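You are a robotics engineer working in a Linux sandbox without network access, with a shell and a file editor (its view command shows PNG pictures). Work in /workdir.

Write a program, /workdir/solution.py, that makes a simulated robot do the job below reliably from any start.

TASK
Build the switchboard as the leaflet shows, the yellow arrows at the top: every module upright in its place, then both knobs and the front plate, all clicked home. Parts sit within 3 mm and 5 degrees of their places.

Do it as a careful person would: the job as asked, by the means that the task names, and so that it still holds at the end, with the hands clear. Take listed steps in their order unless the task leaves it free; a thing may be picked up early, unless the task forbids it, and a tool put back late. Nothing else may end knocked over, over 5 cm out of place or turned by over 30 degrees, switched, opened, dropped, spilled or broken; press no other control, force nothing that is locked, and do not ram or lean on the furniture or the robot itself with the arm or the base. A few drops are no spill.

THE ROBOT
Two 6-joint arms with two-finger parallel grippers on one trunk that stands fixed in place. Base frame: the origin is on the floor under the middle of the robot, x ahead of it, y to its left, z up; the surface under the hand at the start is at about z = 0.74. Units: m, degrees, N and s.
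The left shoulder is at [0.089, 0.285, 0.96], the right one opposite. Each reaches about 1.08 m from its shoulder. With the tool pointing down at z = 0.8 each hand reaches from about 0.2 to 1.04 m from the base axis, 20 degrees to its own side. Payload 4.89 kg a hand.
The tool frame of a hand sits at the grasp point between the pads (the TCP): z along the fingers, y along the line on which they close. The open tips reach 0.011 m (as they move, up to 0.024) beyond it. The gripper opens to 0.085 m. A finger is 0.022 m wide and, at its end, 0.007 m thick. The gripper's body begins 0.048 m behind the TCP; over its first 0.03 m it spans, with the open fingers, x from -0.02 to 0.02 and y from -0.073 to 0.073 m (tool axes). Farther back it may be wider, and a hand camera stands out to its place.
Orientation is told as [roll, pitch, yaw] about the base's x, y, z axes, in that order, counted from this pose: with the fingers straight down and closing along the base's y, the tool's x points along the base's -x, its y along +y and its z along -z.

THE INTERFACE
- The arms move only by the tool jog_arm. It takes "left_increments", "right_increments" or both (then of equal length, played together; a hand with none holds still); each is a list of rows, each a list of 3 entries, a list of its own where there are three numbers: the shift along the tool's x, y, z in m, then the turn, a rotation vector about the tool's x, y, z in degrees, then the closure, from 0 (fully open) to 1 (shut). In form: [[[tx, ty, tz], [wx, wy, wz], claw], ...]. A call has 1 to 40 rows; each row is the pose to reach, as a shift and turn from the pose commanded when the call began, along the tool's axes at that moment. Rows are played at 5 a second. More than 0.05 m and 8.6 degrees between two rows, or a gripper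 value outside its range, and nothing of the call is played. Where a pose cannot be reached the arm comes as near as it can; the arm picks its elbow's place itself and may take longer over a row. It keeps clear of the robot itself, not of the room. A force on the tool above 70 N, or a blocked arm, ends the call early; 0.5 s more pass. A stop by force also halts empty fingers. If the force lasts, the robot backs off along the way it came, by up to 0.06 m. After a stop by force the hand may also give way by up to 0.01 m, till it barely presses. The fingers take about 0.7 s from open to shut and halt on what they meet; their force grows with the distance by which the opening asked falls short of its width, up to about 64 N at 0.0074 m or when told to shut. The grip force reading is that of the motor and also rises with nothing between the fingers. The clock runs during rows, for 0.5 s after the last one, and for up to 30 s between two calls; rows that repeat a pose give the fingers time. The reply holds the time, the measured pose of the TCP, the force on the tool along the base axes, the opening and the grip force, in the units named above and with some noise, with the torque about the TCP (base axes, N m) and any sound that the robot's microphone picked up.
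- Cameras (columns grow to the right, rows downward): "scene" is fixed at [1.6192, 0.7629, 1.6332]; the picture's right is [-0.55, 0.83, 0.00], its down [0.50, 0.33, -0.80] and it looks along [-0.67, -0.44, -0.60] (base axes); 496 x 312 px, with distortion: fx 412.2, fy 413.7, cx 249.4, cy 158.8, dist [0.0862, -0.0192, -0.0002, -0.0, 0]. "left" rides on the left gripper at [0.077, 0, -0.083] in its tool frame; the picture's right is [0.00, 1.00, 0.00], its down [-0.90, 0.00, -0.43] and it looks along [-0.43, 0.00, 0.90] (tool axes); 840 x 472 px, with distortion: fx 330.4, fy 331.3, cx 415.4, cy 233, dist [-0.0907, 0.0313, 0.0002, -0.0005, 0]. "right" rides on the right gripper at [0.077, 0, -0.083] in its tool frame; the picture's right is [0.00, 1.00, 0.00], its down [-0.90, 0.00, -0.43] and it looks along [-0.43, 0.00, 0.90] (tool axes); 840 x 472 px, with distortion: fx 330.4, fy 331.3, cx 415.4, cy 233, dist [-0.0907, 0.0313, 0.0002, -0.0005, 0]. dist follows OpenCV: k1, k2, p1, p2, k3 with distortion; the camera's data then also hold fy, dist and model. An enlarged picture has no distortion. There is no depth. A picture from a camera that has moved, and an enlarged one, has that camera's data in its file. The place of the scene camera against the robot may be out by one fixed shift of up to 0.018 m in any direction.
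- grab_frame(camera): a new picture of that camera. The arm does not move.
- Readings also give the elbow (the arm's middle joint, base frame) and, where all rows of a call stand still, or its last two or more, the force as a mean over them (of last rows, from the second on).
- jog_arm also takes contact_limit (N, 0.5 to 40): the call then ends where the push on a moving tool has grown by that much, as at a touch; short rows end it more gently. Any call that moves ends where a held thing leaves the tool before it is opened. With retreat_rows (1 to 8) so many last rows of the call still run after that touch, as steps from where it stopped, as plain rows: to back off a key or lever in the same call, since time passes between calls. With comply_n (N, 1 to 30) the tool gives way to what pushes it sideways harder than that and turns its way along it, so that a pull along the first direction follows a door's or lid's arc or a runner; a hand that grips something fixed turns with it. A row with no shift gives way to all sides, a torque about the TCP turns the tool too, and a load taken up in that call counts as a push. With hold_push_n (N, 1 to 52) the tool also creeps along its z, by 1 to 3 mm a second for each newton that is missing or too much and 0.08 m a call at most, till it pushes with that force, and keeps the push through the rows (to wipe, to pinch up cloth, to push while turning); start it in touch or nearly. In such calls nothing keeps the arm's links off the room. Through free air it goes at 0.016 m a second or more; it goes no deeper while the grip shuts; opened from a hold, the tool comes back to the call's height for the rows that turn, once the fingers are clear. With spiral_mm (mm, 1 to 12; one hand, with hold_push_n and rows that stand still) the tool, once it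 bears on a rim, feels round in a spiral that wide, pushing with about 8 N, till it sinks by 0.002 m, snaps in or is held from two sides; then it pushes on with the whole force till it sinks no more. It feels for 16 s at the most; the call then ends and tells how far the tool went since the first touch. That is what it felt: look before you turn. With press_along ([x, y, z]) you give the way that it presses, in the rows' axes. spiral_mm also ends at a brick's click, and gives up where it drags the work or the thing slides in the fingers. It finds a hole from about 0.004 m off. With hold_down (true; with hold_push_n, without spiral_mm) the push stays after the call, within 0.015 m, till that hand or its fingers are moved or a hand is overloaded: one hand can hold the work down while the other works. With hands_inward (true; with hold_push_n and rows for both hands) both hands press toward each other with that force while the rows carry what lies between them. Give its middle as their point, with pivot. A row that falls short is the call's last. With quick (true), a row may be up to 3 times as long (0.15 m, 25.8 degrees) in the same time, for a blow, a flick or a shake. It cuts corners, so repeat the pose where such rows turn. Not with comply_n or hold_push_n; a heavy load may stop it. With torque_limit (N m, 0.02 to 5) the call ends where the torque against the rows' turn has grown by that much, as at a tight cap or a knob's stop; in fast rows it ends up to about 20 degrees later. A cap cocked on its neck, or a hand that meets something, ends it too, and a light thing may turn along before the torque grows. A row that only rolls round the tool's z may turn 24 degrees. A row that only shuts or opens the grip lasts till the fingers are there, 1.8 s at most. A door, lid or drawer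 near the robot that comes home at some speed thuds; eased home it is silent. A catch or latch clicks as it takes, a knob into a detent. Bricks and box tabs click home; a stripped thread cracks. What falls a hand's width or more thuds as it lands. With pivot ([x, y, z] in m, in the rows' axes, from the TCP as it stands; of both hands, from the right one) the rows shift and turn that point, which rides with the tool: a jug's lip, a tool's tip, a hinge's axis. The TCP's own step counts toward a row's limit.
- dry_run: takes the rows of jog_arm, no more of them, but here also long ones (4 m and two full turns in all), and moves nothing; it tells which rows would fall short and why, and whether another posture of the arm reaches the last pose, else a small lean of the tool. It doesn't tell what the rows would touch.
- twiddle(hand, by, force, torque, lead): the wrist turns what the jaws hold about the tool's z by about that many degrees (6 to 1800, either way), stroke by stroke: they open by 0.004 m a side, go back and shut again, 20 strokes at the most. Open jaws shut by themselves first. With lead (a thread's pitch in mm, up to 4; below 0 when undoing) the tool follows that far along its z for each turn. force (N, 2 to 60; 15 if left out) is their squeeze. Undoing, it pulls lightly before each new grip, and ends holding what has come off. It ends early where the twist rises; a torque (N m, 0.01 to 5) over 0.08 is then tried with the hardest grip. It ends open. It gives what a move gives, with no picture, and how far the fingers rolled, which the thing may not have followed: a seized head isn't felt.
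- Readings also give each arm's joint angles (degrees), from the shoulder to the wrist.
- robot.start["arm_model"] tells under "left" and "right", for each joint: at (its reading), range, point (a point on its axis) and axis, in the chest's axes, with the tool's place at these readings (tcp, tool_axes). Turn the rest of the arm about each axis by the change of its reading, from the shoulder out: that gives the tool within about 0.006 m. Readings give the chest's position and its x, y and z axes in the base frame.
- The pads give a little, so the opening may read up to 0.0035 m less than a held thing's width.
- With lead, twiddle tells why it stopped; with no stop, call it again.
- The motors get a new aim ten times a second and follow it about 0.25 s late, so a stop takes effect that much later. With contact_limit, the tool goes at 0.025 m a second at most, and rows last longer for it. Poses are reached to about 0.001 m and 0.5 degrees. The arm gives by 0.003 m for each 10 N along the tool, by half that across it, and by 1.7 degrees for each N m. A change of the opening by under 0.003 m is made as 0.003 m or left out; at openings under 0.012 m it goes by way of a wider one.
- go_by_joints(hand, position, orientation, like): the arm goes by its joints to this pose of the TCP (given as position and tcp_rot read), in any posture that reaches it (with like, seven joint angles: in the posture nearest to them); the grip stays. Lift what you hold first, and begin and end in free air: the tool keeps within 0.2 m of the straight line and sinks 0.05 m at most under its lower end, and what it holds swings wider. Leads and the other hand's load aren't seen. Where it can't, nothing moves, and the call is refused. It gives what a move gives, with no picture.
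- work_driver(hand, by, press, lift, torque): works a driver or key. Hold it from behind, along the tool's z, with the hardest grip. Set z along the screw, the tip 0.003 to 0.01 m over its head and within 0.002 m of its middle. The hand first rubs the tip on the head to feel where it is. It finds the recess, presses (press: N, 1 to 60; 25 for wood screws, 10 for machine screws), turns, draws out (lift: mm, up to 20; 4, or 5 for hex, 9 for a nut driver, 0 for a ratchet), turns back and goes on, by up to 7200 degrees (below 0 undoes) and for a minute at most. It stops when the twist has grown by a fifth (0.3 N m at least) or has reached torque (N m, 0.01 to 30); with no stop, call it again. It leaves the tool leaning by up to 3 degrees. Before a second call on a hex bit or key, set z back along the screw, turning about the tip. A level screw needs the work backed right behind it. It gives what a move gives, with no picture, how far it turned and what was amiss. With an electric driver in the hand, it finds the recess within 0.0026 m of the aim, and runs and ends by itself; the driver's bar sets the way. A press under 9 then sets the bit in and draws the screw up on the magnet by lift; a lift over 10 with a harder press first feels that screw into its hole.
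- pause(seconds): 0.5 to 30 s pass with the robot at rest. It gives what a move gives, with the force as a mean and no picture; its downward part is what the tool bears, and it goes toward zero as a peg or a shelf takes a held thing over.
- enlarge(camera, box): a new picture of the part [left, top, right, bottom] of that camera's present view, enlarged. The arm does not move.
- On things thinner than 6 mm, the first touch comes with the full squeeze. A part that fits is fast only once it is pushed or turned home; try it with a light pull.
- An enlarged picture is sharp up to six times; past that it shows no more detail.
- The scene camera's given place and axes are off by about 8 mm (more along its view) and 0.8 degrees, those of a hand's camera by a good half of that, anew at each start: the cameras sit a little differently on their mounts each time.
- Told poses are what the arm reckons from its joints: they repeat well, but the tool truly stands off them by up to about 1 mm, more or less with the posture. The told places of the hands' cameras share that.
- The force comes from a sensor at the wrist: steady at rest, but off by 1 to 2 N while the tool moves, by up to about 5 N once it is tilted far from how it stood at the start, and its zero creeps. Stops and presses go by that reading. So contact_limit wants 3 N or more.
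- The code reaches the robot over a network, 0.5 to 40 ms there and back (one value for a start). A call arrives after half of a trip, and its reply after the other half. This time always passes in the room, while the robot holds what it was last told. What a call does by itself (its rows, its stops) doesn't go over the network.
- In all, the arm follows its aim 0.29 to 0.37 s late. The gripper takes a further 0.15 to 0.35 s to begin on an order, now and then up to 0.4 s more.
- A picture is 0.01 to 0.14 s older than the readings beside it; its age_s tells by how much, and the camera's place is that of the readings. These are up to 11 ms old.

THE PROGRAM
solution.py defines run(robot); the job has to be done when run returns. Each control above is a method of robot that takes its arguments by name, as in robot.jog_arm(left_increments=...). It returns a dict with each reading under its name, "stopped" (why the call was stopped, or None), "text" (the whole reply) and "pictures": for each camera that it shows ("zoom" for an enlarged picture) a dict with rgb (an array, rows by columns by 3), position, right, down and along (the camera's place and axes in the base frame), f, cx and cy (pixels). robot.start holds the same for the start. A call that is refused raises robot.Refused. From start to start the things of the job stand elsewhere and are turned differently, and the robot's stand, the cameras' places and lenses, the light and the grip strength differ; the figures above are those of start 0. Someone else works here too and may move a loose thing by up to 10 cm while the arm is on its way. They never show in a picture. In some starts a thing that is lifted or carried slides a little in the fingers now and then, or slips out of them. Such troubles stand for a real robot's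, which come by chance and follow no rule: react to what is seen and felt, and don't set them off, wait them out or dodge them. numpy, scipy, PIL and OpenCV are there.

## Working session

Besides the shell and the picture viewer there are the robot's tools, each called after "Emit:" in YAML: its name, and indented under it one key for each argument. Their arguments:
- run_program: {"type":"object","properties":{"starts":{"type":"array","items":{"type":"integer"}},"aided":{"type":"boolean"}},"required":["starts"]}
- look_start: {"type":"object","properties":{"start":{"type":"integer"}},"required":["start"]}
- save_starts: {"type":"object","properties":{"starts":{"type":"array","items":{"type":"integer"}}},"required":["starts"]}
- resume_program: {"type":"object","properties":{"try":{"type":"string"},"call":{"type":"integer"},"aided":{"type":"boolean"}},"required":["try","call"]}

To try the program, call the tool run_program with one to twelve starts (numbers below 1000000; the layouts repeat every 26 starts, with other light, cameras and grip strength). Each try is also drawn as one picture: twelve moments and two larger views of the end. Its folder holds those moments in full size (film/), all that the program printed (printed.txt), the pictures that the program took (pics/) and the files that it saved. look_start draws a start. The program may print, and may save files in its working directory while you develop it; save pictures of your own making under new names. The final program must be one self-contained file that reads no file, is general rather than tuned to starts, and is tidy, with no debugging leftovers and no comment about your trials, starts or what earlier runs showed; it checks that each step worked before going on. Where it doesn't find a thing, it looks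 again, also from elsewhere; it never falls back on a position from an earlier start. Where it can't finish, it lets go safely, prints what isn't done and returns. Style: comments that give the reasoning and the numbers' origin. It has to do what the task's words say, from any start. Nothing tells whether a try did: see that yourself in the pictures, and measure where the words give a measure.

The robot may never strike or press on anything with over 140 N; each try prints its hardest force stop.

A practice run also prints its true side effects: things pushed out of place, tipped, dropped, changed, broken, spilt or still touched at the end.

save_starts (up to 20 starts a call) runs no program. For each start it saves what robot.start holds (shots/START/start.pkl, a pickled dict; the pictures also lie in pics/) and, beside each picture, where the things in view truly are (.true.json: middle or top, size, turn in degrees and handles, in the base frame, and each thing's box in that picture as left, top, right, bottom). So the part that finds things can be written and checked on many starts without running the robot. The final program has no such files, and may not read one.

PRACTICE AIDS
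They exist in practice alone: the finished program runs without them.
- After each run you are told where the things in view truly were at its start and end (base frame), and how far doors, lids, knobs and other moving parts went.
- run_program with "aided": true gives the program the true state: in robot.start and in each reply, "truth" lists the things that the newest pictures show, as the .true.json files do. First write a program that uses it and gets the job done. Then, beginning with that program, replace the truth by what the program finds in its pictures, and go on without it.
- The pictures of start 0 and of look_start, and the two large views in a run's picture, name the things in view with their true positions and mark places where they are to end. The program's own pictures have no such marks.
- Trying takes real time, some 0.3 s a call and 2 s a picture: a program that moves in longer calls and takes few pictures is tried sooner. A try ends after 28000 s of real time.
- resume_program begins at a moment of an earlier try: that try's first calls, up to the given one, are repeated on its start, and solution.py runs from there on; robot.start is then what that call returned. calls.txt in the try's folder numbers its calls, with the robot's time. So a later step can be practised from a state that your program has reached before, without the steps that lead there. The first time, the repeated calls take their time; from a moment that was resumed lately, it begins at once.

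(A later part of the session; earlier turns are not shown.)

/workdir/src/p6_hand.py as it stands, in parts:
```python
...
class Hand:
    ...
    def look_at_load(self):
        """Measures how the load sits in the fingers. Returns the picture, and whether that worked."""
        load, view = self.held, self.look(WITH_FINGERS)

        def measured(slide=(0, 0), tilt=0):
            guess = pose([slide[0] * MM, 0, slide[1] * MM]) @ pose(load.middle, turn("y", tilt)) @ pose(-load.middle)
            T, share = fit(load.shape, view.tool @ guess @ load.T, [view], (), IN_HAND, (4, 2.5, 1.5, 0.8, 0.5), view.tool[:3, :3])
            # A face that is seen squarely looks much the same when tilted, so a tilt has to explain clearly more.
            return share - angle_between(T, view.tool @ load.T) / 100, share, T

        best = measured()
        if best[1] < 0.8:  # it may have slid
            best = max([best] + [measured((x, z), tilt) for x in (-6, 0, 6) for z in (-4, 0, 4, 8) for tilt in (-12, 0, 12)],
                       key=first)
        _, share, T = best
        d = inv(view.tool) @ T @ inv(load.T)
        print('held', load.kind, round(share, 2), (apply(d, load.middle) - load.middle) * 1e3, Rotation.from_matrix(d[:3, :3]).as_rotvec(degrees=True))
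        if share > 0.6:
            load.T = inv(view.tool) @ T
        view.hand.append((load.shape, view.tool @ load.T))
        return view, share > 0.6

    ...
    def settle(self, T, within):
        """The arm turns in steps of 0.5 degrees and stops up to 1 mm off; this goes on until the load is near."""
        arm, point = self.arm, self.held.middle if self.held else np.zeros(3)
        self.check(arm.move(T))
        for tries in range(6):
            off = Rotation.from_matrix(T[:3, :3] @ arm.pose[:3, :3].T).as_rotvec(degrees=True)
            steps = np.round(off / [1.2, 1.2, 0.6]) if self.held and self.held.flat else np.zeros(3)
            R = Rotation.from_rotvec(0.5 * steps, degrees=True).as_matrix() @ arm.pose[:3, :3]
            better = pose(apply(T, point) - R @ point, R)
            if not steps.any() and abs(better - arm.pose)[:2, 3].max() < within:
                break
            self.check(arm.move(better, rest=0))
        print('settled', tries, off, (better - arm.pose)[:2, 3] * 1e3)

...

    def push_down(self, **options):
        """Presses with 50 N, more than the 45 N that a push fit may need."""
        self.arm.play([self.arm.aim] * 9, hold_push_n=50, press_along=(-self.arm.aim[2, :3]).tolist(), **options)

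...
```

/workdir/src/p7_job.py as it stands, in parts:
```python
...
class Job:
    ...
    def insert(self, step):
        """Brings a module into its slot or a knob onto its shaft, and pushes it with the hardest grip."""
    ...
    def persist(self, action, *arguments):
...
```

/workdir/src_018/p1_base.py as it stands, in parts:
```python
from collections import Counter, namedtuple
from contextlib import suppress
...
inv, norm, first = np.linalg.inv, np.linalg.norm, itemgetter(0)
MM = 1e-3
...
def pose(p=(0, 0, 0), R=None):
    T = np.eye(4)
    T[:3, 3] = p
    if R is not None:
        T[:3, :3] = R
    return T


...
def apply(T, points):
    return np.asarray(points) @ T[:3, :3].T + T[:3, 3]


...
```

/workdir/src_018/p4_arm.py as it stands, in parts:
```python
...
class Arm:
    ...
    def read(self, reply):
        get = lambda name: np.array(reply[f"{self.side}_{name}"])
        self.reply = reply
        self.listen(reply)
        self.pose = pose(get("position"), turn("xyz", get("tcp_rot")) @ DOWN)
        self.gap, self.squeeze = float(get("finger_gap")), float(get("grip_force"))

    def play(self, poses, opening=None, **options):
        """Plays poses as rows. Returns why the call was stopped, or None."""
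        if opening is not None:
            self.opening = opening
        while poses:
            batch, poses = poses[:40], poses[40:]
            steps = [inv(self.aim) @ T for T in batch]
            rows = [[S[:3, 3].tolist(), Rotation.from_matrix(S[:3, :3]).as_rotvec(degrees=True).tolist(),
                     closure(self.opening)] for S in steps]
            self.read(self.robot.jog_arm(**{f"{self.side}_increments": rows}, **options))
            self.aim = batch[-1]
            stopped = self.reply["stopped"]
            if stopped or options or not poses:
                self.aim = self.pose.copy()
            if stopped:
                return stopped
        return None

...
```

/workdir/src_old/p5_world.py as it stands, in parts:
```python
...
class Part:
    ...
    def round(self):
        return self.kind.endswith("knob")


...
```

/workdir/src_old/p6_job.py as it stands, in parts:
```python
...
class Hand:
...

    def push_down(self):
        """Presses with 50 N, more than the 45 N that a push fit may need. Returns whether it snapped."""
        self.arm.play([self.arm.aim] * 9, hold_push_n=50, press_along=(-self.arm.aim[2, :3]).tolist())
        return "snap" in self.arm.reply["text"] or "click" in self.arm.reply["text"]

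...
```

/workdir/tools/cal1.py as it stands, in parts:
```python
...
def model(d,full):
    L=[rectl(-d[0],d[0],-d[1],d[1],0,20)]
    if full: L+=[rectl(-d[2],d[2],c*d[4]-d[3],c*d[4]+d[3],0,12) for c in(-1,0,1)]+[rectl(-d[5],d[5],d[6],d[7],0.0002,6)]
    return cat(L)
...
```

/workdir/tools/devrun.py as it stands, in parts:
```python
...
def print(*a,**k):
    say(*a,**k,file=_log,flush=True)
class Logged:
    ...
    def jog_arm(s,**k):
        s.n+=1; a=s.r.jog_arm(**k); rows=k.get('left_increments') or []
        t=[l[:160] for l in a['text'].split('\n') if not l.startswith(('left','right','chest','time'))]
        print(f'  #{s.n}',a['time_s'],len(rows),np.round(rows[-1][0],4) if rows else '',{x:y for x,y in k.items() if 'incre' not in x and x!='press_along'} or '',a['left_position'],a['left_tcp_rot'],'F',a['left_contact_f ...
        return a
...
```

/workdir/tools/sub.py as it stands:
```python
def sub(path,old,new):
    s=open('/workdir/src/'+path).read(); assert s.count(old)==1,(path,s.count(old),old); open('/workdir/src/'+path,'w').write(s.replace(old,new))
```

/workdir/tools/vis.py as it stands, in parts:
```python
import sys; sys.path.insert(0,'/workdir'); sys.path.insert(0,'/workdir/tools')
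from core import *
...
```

```bash
cd /workdir; sed -n 251,640p src/p7_job.py; cat tools/devrun.py; cat tools/drops.py
```

```text
        print('took', part.kind, part.middle, arm.gap, arm.squeeze, round(awkwardness(T)))
        world.loose.remove(part)
        self.clicks_before = arm.clicks
        centred_at = (inv(T) @ part.T)[1, 3]  # the jaws have pushed it there
        part.T, part.astray = inv(arm.pose) @ part.T, False
        part.T[1, 3] = centred_at
        hand.held = part
        height = apply(arm.pose @ part.T, part.shape.corners)[:, 2].min() - world.bench
        hand.check(arm.move(raised(arm.aim, CARRY if part.flat else max(0.035, CARRY - height)), rest=0))

    def turn_needed(self, A, B):
        return abs(self.hand.reach.spin_between(A, B))

    def effort(self, T):
        """A cost, in degrees of tilt, for turning the wrist far and for working near a joint's limit."""
        near_limit = max(0, 15 - self.hand.reach.margin(raised(T, CARRY)))
        return self.turn_needed(self.arm.aim, T) / 40 + near_limit + self.hand.wrong_side(T) / 8

    def grip_for_seat(self, part, step):
        """A nearly upright grip with which the hand also has room at the part's seat, and that seat."""
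        if not part.upright:
            return None
        world, things = self.world, self.world.things(without=part)
        spins = range(0, 360, 30) if part.round else (0, 180) if part.flat else [0]
        lowest = 0.014 if part.flat else 0.002  # the fingers get no deeper than the modules' rockers
        options = grips(part, world.bench, [0] if part.flat else either_way((0, 10, 20)))
        for T, width, _ in sorted(options, key=lambda grip: awkwardness(grip[0]) + self.effort(grip[0])):
            opening = self.can_take(part, T, width)
            ends = [(world.box @ spun(step.T, spin) @ inv(part.T) @ T, spin) for spin in spins if opening]
            for there, spin in sorted(ends, key=lambda end: self.turn_needed(T, end[0])):
                if all(self.hand.room(raised(there, by), width + 7 * MM, things) > 2 * MM for by in (lowest, 0.04, CARRY)):
                    return Plan(T, width, opening, spun(step.T, spin), None)
        return None

    def free_places(self, part, near):
        """Places within easy reach, the nearest first, whose surroundings leave the part some room."""
        world, half = self.world, min(part.shape.high[:2]) + (0.03 if part.flat else 0.04)
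        places = np.vstack([near[:2], GRID[::8, ::8].reshape(-1, 2)])
        places = np.column_stack([places, np.full(len(places), world.bench + 0.01)])
        out = norm(places[:, :2] - LEFT_SHOULDER, axis=1)
        places = places[world.on_bench(places, half) & (out > 0.35) & (out < 0.75)]
        for shape, T in world.things(without=part) + [(BOX_ROOM, world.box)]:
            places = places[shape.depth(apply(inv(T), places)) > half]
        return sorted(places - 0.01 * UP, key=lambda place: norm(place - near))

    def can_leave(self, part, S, T, width):
        """Whether the part has room in the pose S on the bench, and the hand, at T, room to come and go."""
        things, rim = self.world.things(without=part), apply(S, part.shape.rim[::4])
        return (all(self.hand.room(P, width + 12 * MM, things) > 4 * MM
                    for P in (T, raised(T, CARRY), backed(T, 0.04), backed(T, STAND_OFF)))
                and all(shape.depth(apply(inv(place), rim)).min() > 0.02 for shape, place in things)
                and self.world.on_bench(rim, 0.02).all())

    def handholds(self, part, sides):
        """Grips that can be taken and that can set the part down on one of these sides; with that resting pose.

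        To turn a part by a right angle, it is taken with the hand tilted one way and set down with it tilted the other.
        """
        rests = [spun(rested(part.kind, side, 0, np.zeros(3)), spin) for side in sides
                 for spin in ([0] if side == "foot" else range(0, 360, 15 if part.round else 180))]
        options = []
        for T, width, cost in grips(part, self.world.bench, range(-60, 61, 6), anyhow=True):
            for rest in rests if self.hand.reach.margin(T) > 0 else ():
                there = rest @ inv(part.T) @ T
                if (abs(there[2, 1]) < (0.14 if part.round else 0.06) and there[2, 2] < -0.45  # jaws level, fingers down
                        and apply(there, hand_points(round(width / MM) + 12))[:, 2].min() > 1.4 * MM):
                    options.append((cost + max(awkwardness(T), awkwardness(there)) + self.effort(T), T, width, rest))
                    break
        for _, T, width, rest in sorted(options, key=first):
            opening = self.can_take(part, T, width)
            if opening:
                yield T, width, opening, rest

    def grip_to_ready(self, part, step):
        """A grip, and a pose on the bench from which the part can go to its seat, or else at least be stood up."""
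        places = self.free_places(part, part.middle)
        for sides in (["foot"], ["side", "end"])[:2 - part.flat]:
            for T, width, opening, rest in islice(self.handholds(part, sides), 6):
                hand = inv(part.T) @ T
                for place in places[:30]:
                    ends = [pose(place, turn("z", yaw)) @ rest for yaw in range(0, 360, 30)]
                    for S in sorted(ends, key=lambda S: self.turn_needed(T, S @ hand)):
                        if self.can_leave(part, S, S @ hand, width):
                            now, part.T, part.astray = (part.T, part.astray), S, False
                            ready = self.grip_for_seat(part, step) if part.upright else any(self.handholds(part, ["foot"]))
                            part.T, part.astray = now
                            if ready:
                                return Plan(T, width, opening, None, S)
        return None

    def grip_anyhow(self, part, step):
        """Any grip that can lift a small part out of where it is."""
        options = [] if part.flat else pinches(part, self.hand.attempt)
        for T, width, _ in sorted(options, key=lambda grip: grip[2] + awkwardness(grip[0]) / 2 + self.effort(grip[0])):
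            opening = self.can_take(part, T, width)
            if opening:
                return Plan(T, width, opening, None, None)
        return None

    def plan(self, part, step):
        """The most direct way to take a part; where that has failed with a fallen part, every other try is a pinch."""
        ways = [self.grip_for_seat, self.grip_to_ready, self.grip_anyhow]
        if part.astray and self.hand.attempt > 1 and self.hand.attempt % 2:
            ways.reverse()
        return next(filter(None, (way(part, step) for way in ways)), None)

    def put_down(self, S, slack=6 * MM):
        """Sets the load on the bench in the pose S; `slack` is how much sooner than thought it may touch."""
        hand, arm, load = self.hand, self.arm, self.hand.held
        hand.go(raised(S @ inv(load.T), CARRY))
        hand.look_at_load()
        T = S @ inv(load.T)
        hand.check(arm.move(raised(T, 0.045), rest=0))
        hand.touch(-0.05 * UP)
        print('put', (arm.pose[2, 3] - T[2, 3]) * 1e3)
        if arm.pose[2, 3] > T[2, 3] + slack:
            raise Trouble(f"something is in the way of the {load.kind}")
        hand.let_go(arm.gap + 12 * MM)
        load.T = S
        self.world.loose.append(load)
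        hand.withdraw(backed(arm.aim, STAND_OFF))

    def set_aside(self):
        """Puts the load down as it hangs, on the side away from the box, which may have been moved."""
        world, hand, load, now = self.world, self.hand, self.hand.held, self.arm.pose @ self.hand.held.T
        lowest = min(apply(now, load.shape.corners)[:, 2].min(), hand.lowest() - 2 * MM)
        under = np.array([*apply(now, load.shape.middle)[:2], lowest])
        for place, yaw in product(self.free_places(load, HOME - [0.12, 0.1, 0]), either_way((0, 60, 120, 180))):
            S = pose(place, turn("z", yaw)) @ shifted(now, -under)
            if self.can_leave(load, S, S @ inv(load.T), self.arm.gap):
                self.put_down(S, 0.025)
                if not load.flat:  # it may have toppled
                    world.loose.remove(load)
                    for view in hand.look_at(place, 0.27):
                        world.observe(view)
                return
        raise Trouble(f"no place to put the {load.kind}")

    def fetch(self, step):
        """Takes a part for the step, first standing it up or moving it if need be. Returns its seat."""
        for _ in range(5):
            parts = [part for part in self.world.loose if part.kind == step.kind]
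            parts = [part for part in parts if part.astray] or sorted(parts, key=lambda part: -part.T[2, 2])
            if not parts:
                raise Trouble(f"no {step.kind} is to be seen")
            easy = (part for way in (self.grip_for_seat, self.grip_to_ready) for part in parts if way(part, step))
            part, plan = self.approach(next(easy, parts[0]) if parts[1:] else parts[0], step)
            self.take(part, plan)
            if plan.seat is not None:
                return plan.seat
            if plan.spot is not None:
                self.put_down(plan.spot)
            else:
                self.set_aside()
        raise Trouble(f"the {step.kind} won't stand ready")

    def draw_box(self, step):
        """Slides the box 4 cm toward the arm, if a hand that is tilted by 10 degrees at most can't reach the seat."""
        world, hand, arm = self.world, self.hand, self.arm
        seated = Part(step.kind, world.box @ step.T)
        if any(hand.reach.margin(raised(T, CARRY)) > 0 for T, _, _ in grips(seated, world.bench, (0, -10, 10))):
            return
        if not self.look_at_box():
            raise Trouble("the box isn't where it was")
        inward, walls = heading(hand.reach.base - world.box[:3, 3]), lattice(BOX_ROOM_BLOCK, 8)
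        ways = [0.04 * turn("z", inward + a) @ X for a in either_way((0, 20, 40, 60))]
        ways = [way for way in ways if all(shape.depth(apply(inv(T) @ shifted(world.box, way), walls)).min() > 4 * MM
                                           for shape, T in world.surroundings())]
        # It is held by one of its bars or by the head of a fitted module, as near to its middle as can be.
        holds = [(np.array([x * PITCH, y * ROW_PITCH, BOX_TOP - 5]) * MM, BOX_BAR) for x in (-2, 0, 2) for y in (-0.5, 0.5)]
        holds += [(apply(part.T, (NECK + 3) * MM * UP), LENGTH) for part in world.fitted if not part.round]
        holds.sort(key=lambda hold: norm(hold[0][:2]))
        yaws = sorted(self.along_rows(), key=lambda yaw: abs(wrap(yaw - hand_yaw(arm.aim))))
        for way, pitch, (point, width), yaw in product(ways[:1], either_way((0, 15, 30)), holds, yaws):
            T = with_tips_at(apply(world.box, point), hand_axes(yaw, pitch), width * MM)
            opening = self.can_take(seated, T, width * MM)
            if opening and hand.room(shifted(T, way), opening, world.surroundings()) > 4 * MM:
                hand.go(backed(T, 0.04), opening)
                if not arm.move(T, step=0.005, contact_limit=5):
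                    arm.play([T], width * MM - SQUEEZE)
                    arm.move(shifted(T, way), step=0.005, contact_limit=15)
                    world.box = shifted(world.box, (arm.pose - T)[:3, 3] * [1, 1, 0])
                    hand.let_go(opening)
                hand.withdraw(backed(arm.aim, 0.06))
                if not self.look_at_box():
                    raise Trouble("the box didn't come along")
                return

    # ---- fitting

    def lower_onto(self, seat):
        """Measures load and board in one picture, and lowers the load until it touches.

        Returns the hand's pose for the seat.
        """
        world, hand, load = self.world, self.hand, self.hand.held
        # The heights over its seat at which it just clears the knobs and modules, the shaft, or the modules' heads.
        clear = [0.032, 0.016] if load.flat else [0.016] if load.round else [0.038]
        for height in clear:
            hand.go(raised(world.box @ seat @ inv(load.T), height + (0.004 if height < clear[0] else 0.015)))
            view, seen = hand.look_at_load()
            if not seen:
                raise Trouble(f"the {load.kind} doesn't sit as it was taken")
            if not world.follow_box(view):
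                raise Trouble("the box isn't where it was")
        T = world.box @ seat @ inv(load.T)
        hand.settle(raised(T, clear[-1]), (0.4 if load.flat or load.round else 0.8) * MM)
        hand.touch(-(clear[-1] + 0.003) * UP, 5)
        print('proud', (self.arm.pose[2, 3] - T[2, 3]) * 1e3)
        return T

    def insert(self, step):
        """Brings a module into its slot or a knob onto its shaft, and pushes it with the hardest grip."""
        hand, arm = self.hand, self.arm
        self.draw_box(step)
        seat = self.fetch(step)
        for _ in range(3):
            T = self.lower_onto(seat)
            if arm.pose[2, 3] < T[2, 3] + (8 if step.round else 12) * MM:  # on the rim it would stand at 11 or 21 mm
                break
            hand.withdraw(raised(arm.aim, 0.03))
        else:
            raise Trouble(f"the {step.kind} doesn't go in")
        arm.play([arm.aim], 0)
        hand.push_down()
        print('pushed', (arm.pose[2, 3] - T[2, 3]) * 1e3)
        hand.let_go(2 * step.shape.high[1] + 7 * MM)
        self.world.fitted.append(step)
        hand.withdraw(raised(T, 0.05))

    def lay_plate(self, step):
        """Sets the plate's windows over the modules; from there it sinks by its own weight."""
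        world, hand = self.world, self.hand
        T = self.lower_onto(self.fetch(step))
        plate = hand.held
        hand.let_go((DIVIDER + 7) * MM)
        hand.withdraw(raised(T, 0.06))
        plate.T, plate.astray = world.box @ raised(step.T, 4 * MM), True
        judge(plate, hand.look_at(self.box_top(), 0.27, count=2), world.things(), (5, 3, 2, 1.2, 0.8))
        heights = apply(inv(world.box @ step.T) @ plate.T, centred(0.19, 0.23, 0))[:, 2]
        print('plate lies', heights * 1e3, (inv(world.box) @ plate.T)[:2, 3] * 1e3, plate.share)
        if plate.share < 0.55 or heights.max() > 6 * MM:  # on a module's head it would stand at 10 mm
            raise Trouble("the plate hasn't sunk")
        world.fitted.append(step)

    def sits_in(self, part, step):
        """Whether a part has only to be pressed down to be home."""
        off = inv(self.world.box @ step.T) @ part.T
        corners = step.shape.corners
        moved = apply(off if not step.round else spun(off, -heading(off[:, 0])), corners) - corners
        return abs(moved[:, :2]).max() < 2 * MM and abs(moved[:, 2]).max() < 6 * MM

    def press(self, point, gap):
        """Presses with the fingertips on a point given in the box's frame."""
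        hand = self.hand
        if not self.look_at_box():
            raise Trouble("the box isn't where it was")
        T = raised(hand.over(apply(self.world.box, point), gap, self.along_rows()), 0.01)
        hand.go(raised(T, 0.03), gap)
        hand.settle(T, 0.5 * MM)
        if not hand.touch(-0.02 * UP):
            raise Trouble("there is nothing to press")
        print('press at', (hand.lowest() - self.world.bench - point[2]) * 1e3)
        hand.push_down()
        print('pressed', (hand.lowest() - self.world.bench - point[2]) * 1e3, self.arm.clicks - self.clicks_before)
        hand.withdraw(raised(T, 0.03))

    def do(self, step):
        """Fits a part, and presses it until it is heard to click home."""
        for part in self.world.loose:
            if part.kind == step.kind and self.sits_in(part, step):  # it fell into its place
                self.world.loose.remove(part)
                self.world.fitted.append(step)
                break
        if step not in self.world.fitted:
            (self.lay_plate if step.flat else self.insert)(step)
        if step.flat:
            spots = [([x, y * ROW_PITCH / 2, PLATE_THICK], 0) for x in (0, -50, 50) for y in (-1, 1)]
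        elif step.round:
            spots = [([0, 0, KNOB_HEIGHT], 0)]
        else:
            spots = [([0, 0, FACE], LENGTH - 5)]  # on the head's two ends, clear of rocker and shaft
        for k, (point, gap) in enumerate(spots):
            if self.arm.clicks == self.clicks_before or step.flat and k < 2:
                self.press(apply(step.T, MM * np.array(point)), gap * MM)
        if self.arm.clicks == self.clicks_before:
            self.world.fitted.remove(step)
            raise Trouble(f"the {step.kind} doesn't click home")

    # ---- mishaps

    def free_hand(self):
        """Lifts the hand clear, and sets down what it still holds. Returns the spot on the bench that it was over."""
        hand, arm = self.hand, self.arm
        arm.play([arm.aim])
        if not hand.holds():
            hand.held = None
        spot = np.array([*arm.pose[:2, 3], self.world.bench + 0.02])
        hand.withdraw(raised(arm.aim, np.clip(self.world.bench + 0.14 - arm.aim[2, 3], 0, CARRY)))
        if hand.held:
            self.set_aside()
        return spot

    def recover(self, thorough):
        """Frees the hand, and looks at what has changed: nearby first, then, if need be, everywhere."""
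        world, hand = self.world, self.hand
        spot = self.free_hand()
        if not self.is_set_up:
            return
        near, box_seen = hand.look_at(spot, 0.33), self.look_at_box()
        world.loose = [part for part in world.loose if not part.astray]
        if box_seen:
            for view in near:
                world.observe(view)
            if self.missing():
                self.search_near(spot)
        print('recover', bool(box_seen), self.missing())
        if thorough or self.missing() or not box_seen:
            views = self.survey()
            if not box_seen and "front plate" in self.missing():  # it may have fallen onto the box and hide it
                world.find_plate(views)
                box_seen = self.look_at_box()
            if not box_seen:
                world.find_box(views)
                if not self.look_at_box():
                    raise Trouble("the box isn't to be seen well")
            self.take_stock(views)
            for place in (world.box, world.stand):
                if self.missing() and place is not None:
                    self.search_near(apply(place, 0.03 * UP))

    def persist(self, action, *arguments):
        for attempt in range(TRIES):
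            self.hand.attempt = attempt
            try:
                if attempt:
                    self.recover(thorough=attempt % 4 == 0)
                return action(*arguments)
            except Trouble as trouble:
                print(f"Trouble: {trouble}")
        raise Trouble("too many tries")

    def build(self):
        self.persist(self.set_up)
        self.finish()

    def finish(self):
        while self.to_do:
            print('==', self.to_do[0].kind)
            self.persist(self.do, self.to_do[0])
            self.to_do.pop(0)
            self.note()

    def note(self):
        pass

    def leave(self):
        """Ends with the hand empty and clear of everything."""
        hand, arm = self.hand, self.arm
        with suppress(Trouble):
            self.free_hand()
        with suppress(Trouble):
            if hand.held:  # no proper place was found for it, so it is lowered onto whatever is below
                arm.move(raised(arm.aim, self.world.bench - hand.lowest()), step=0.004, contact_limit=4)
                hand.let_go(arm.gap + 12 * MM)
                hand.withdraw(raised(arm.aim, CARRY))
        with suppress(Trouble):
            hand.go(pose(HOME, DOWN))


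def run(robot):
    job = Job(robot)
    try:
        job.build()
        print("The switchboard is built.")
    except (Trouble, robot.Refused):
        print("Not done:", ", ".join(step.kind for step in job.to_do))
    job.leave()


import pickle, base64, time, traceback
np.set_printoptions(precision=4,suppress=True,linewidth=200)
def draw(view,things,name):
    im=view.rgb.copy()
    for shape,T in things:
        P=apply(T,shape.rim); s=view.clear(P,things)
        for u,v in view.project(P[s]): cv2.circle(im,(int(round(u*16)),int(round(v*16))),16,(0,255,0),-1,cv2.LINE_AA,4)
    cv2.imwrite(name,im[...,::-1])
def freeze(J,name):
    w=J.world; P=lambda ps:[(p.kind,p.T,p.astray) for p in ps]
    pickle.dump(dict(bench=w.bench,top=np.packbits(w.top),bare=np.packbits(w.bare),box=w.box,stand=w.stand,leaflet=w.leaflet,loose=P(w.loose),fitted=P(w.fitted),to_do=P(J.to_do),
        mount=J.hand.mount,wood=J.hand.wood,held=P([J.hand.held]) if J.hand.held else None,opening=J.arm.opening,reach=vars(J.hand.reach),time=J.arm.reply['time_s']),open(name,'wb'))
def thaw(robot,S):
    Reach.__init__=lambda s,start: vars(s).update(S['reach'])
    J=Job(robot); w=J.world; P=lambda ps:[Part(*p) for p in ps]
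    w.bench,w.box,w.stand,w.leaflet=S['bench'],S['box'],S['stand'],S['leaflet']
    w.top=np.unpackbits(S['top'])[:w.top.size].reshape(w.top.shape)>0
    w.bare=np.unpackbits(S.get('bare',S['top']))[:w.top.size].reshape(w.top.shape)>0
    steps=leaflet_steps(); n=len(S['fitted']); m=len(S['to_do'])
    w.loose,w.fitted,J.to_do=P(S['loose']),steps[:n],steps[len(steps)-m:]
    J.hand.mount,J.hand.wood,J.arm.opening=S['mount'],S['wood'],S['opening']
    J.hand.held=P(S['held'])[0] if S['held'] else None
    J.is_set_up=True
    return J
_log=open('log.txt','w')
say=print
def print(*a,**k):
    say(*a,**k,file=_log,flush=True)
class Logged:
    def __init__(s,r,n=0): s.r=r; s.start=r.start; s.Refused=r.Refused; s.n=n
    def enlarge(s,**k):
        s.n+=1; print(f'  #{s.n} look'); a=s.r.enlarge(**k); Logged.truth=a.get('truth'); return a
    def jog_arm(s,**k):
        s.n+=1; a=s.r.jog_arm(**k); rows=k.get('left_increments') or []
        t=[l[:160] for l in a['text'].split('\n') if not l.startswith(('left','right','chest','time'))]
        print(f'  #{s.n}',a['time_s'],len(rows),np.round(rows[-1][0],4) if rows else '',{x:y for x,y in k.items() if 'incre' not in x and x!='press_along'} or '',a['left_position'],a['left_tcp_rot'],'F',a['left_contact_force'],a['left_wrist_torque'],a['left_finger_gap'],a['left_grip_force'],*t)
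        return a
Job.note=lambda J: freeze(J,f's{17-len(J.to_do)}_{J.robot.n}.pkl')
_run=run
def run(robot):
    try: _run(Logged(robot))
    except Exception:
        print(traceback.format_exc()); raise
_recover=Job.recover
def recover(J,thorough):
    if J.is_set_up: freeze(J,f'r_{J.robot.n}.pkl')
    _recover(J,thorough)
Job.recover=recover
_astray=World.find_astray
def find_astray(W,kind,views,spot):
    try:
        tr=getattr(Logged,'truth',None) or []
        if isinstance(tr,dict): tr=tr.get('things',[])
        for t in tr:
            if kind.split()[0] in t['name'] and norm(np.array(t['centre'])-spot)<0.2: print('true',t['name'],t['centre'],t['yaw'],t['tilt'])
    except Exception as e: print('truth?',e)
    _astray(W,kind,views,spot)
World.find_astray=find_astray

DROP_KINDS={'fan regulator':0.7,'dimmer':0.7,'five-pin insert':0.6,'light switch':0.03,'two-way switch':0.03,'charger':0.08,'power switch':0.05,'bell push':0.05,'white knob':0.25,'black knob':0.25,'front plate':1.0}
def _rng(J):
    if not hasattr(J,'rng'): J.rng=np.random.default_rng(int(J.world.box[0,3]*1e7)); J.dropped=Counter()
    return J.rng
def _drop(J):
    kind=J.hand.held.kind
    J.arm.play([J.arm.aim],J.arm.gap+0.012); J.hand.held=None; J.arm.play([J.arm.aim])
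    raise Trouble(f'TEST DROP {kind}')
_lower=Job.lower_onto
def lower_onto(J,seat):
    hand,load=J.hand,J.hand.held
    r=_rng(J); n=len(J.to_do)
    if J.dropped[n]<(2 if load.flat else 1):
        J.dropped[n]+=1
        if r.random()<DROP_KINDS[load.kind]:
            S=J.world.box@seat; low=0.053 if not (load.flat or load.round) else 0.045
            u=r.random()
            if u<0.35: S=shifted(spun(S,r.normal(0,4)),[*r.normal(0,0.005,2),low])
            elif load.flat:
                T=raised(S@inv(load.T),low); line=J.arm.line(J.arm.aim,T,0.01,hand.reach.spin_between(J.arm.aim,T))
                S=line[int(len(line)*r.uniform(0.25,0.95))]@load.T
            else:
                p=apply(J.world.box,[r.uniform(-0.09,0.07),r.uniform(-0.09,0.09),0])
                S=spun(S,r.normal(0,20)); S[:2,3]=(p[:2]+S[:2,3]*0.3)/1.3; S=raised(S,low)
            try: hand.go(S@inv(load.T))
            except Trouble: return _lower(J,seat)
            _drop(J)
    return _lower(J,seat)
Job.lower_onto=lower_onto
_put=Job.put_down
def put_down(J,S,*a):
    r=_rng(J); load=J.hand.held
    if load.flat and not J.dropped['carry']:
        J.dropped['carry']+=1
        if r.random()<0.6:
            T=raised(S@inv(load.T),CARRY); line=J.arm.line(J.arm.aim,T,0.01,J.hand.reach.spin_between(J.arm.aim,T))
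            try: J.hand.go(line[int(len(line)*r.uniform(0,0.8))])
            except Trouble: return _put(J,S,*a)
            _drop(J)
    return _put(J,S,*a)
Job.put_down=put_down
```

View /workdir/runs/020_start32/film.png

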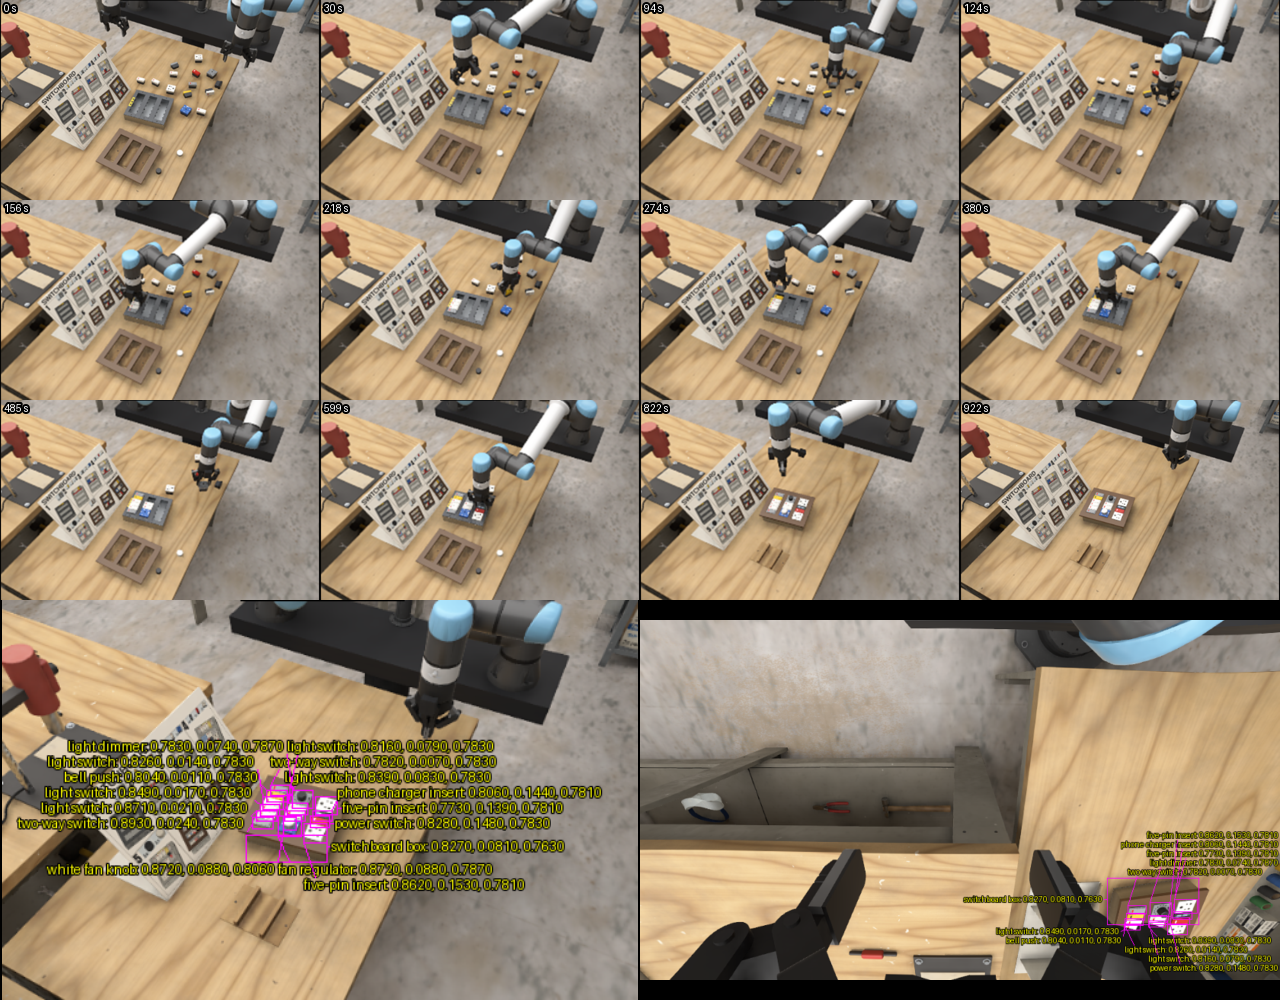

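```bash
cd /workdir; cp -r src src_020; cat tools/sub.py; cat > /tmp/e1.py <<'EOF'
import sys; sys.path.insert(0,'/workdir/tools')
from sub import sub
sub('p1_base.py','from collections import Counter, namedtuple','''"""Builds the switchboard that the leaflet shows, with the left hand and its camera.

Each thing is known as a small solid model. Its colours tell roughly where it is, and fitting its edges to a
picture tells that to a fraction of a millimetre. The hand takes the parts in the leaflet's order, stands up those
that lie, measures load and box in one picture (so that the camera's errors cancel), lowers the load until it
touches, and presses until it is heard to click. A check that fails raises Trouble; the hand is then freed, the
bench is looked at again, and the step is repeated.

Units are m and degrees, and mm where a number is multiplied by MM. A pose is a 4 x 4 matrix, in the base frame
unless it is said otherwise.
"""
from collections import Counter, namedtuple''')
sub('p4_arm.py','''        self.reply = reply
''','')
sub('p4_arm.py','''        self.gap, self.squeeze = float(get("finger_gap")), float(get("grip_force"))''','''        self.gap = float(get("finger_gap"))''')
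sub('p4_arm.py','''            self.read(self.robot.jog_arm(**{f"{self.side}_increments": rows}, **options))
            self.aim = batch[-1]
            stopped = self.reply["stopped"]
            if stopped or options or not poses:
                self.aim = self.pose.copy()
            if stopped:
                return stopped
''','''            reply = self.robot.jog_arm(**{f"{self.side}_increments": rows}, **options)
            self.read(reply)
            # Within a long way the arm lags behind its aim; at the end, or after a touch, it rests where it reads.
            self.aim = self.pose.copy() if reply["stopped"] or options or not poses else batch[-1]
            if reply["stopped"]:
                return reply["stopped"]
''')
sub('p6_hand.py','''        d = inv(view.tool) @ T @ inv(load.T)
        print('held', load.kind, round(share, 2), (apply(d, load.middle) - load.middle) * 1e3, Rotation.from_matrix(d[:3, :3]).as_rotvec(degrees=True))
''','''        print('held', load.kind, round(share, 2), (apply(d := inv(view.tool) @ T @ inv(load.T), load.middle) - load.middle) * 1e3, Rotation.from_matrix(d[:3, :3]).as_rotvec(degrees=True))
''')
sub('p6_hand.py','def push_down(self, **options):','def push_down(self):')
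sub('p6_hand.py','.tolist(), **options)','.tolist())')
sub('p6_hand.py','for tries in range(6):','for _ in range(6):')
sub('p6_hand.py',"print('settled', tries, off","print('settled', _, off")
sub('p7_job.py',"arm.gap, arm.squeeze, round","arm.gap, round")
sub('p7_job.py','''        self.persist(self.set_up)
        self.finish()

    def finish(self):
        while''','''        self.persist(self.set_up)
        while''')
sub('p7_job.py','''            self.note()

    def note(self):
        pass
''','')
sub('p7_job.py','''    except (Trouble, robot.Refused):
        print("Not done:", ", ".join(step.kind for step in job.to_do))''','''    except Exception as error:  # whatever it was, the hand mustn't be left holding or pressing something
        print(f"Not done ({error}):", ", ".join(step.kind for step in job.to_do))''')
EOF
python3 /tmp/e1.py; cat tools/rs.py; grep -n "note\|finish\|reply" tools/*.py | cut -c1-160 | head -30
```

```text
def sub(path,old,new):
    s=open('/workdir/src/'+path).read(); assert s.count(old)==1,(path,s.count(old),old); open('/workdir/src/'+path,'w').write(s.replace(old,new))
"""short summary of run folders: python3 tools/rs.py 016"""
import sys,glob,re
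for d in sorted(sum([glob.glob(f'/workdir/runs/{a}*') for a in sys.argv[1:]],[]),key=lambda d:(d.split('_')[0],int(d.split('start')[-1]))):
    try: L=open(d+'/log.txt').read().splitlines()
    except OSError: print(d,'no log'); continue
    step='setup'; n=0; t=0; out=[]; call=0; snaps=0; thuds=0
    for l in L:
        if l.startswith('  #'):
            w=l.split(); call=w[0]
            if w[1]!='look': t=float(w[1])
            snaps+='snap' in l; 
            if 'heard' in l and 'snap' not in l: out.append(f'   {call} {step}: '+l[l.index('heard'):][:60])
        elif l.startswith('=='): n+=1; step=f'{n}.{l[3:]}'
        elif l.startswith(('Trouble','astray','Not done','Traceback','The switch')) or l.startswith('press at') and n<17 or 'Error' in l or 'Refused' in l: out.append(f'   {call} {step}: {l[:130]}')
    print(d.split('/')[-1],f't={t:.0f} calls={call} snaps={snaps}'); print('\n'.join(out))
tools/dev.py:10:    r=A.reply;n=A.side
tools/devrun.py:14:        mount=J.hand.mount,wood=J.hand.wood,held=P([J.hand.held]) if J.hand.held else None,opening=J.arm.opening,reach=vars(J.hand.reach),tim
tools/devrun.py:40:Job.note=lambda J: freeze(J,f's{17-len(J.to_do)}_{J.robot.n}.pkl')
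tools/e6.py:13:        print('down',h(),A.force,notes(A))
tools/e6.py:18:                A.play([raised(base,-0.002*k)]*2); print(k,h(),A.force,A.gap,notes(A))
tools/e6.py:21:            A.play([A.aim]*8,hold_push_n=45); print('push',h(),A.force,notes(A))
tools/e6.py:22:        A.play([A.aim],LENGTH*MM+7*MM); print('open',h(),A.force,notes(A))
tools/e6.py:29:        print('touch',h(),A.force,notes(A))
tools/e6.py:30:        A.move(raised(A.aim,-0.02),step=0.004,contact_limit=40); print('press',h(),A.force,notes(A))
tools/e6.py:31:        A.move(raised(P,0.006)); J.hand.touch(-0.01*UP); print('touch',h(),A.force,notes(A))
tools/e8.py:5:    print([k for k in A.reply])
```

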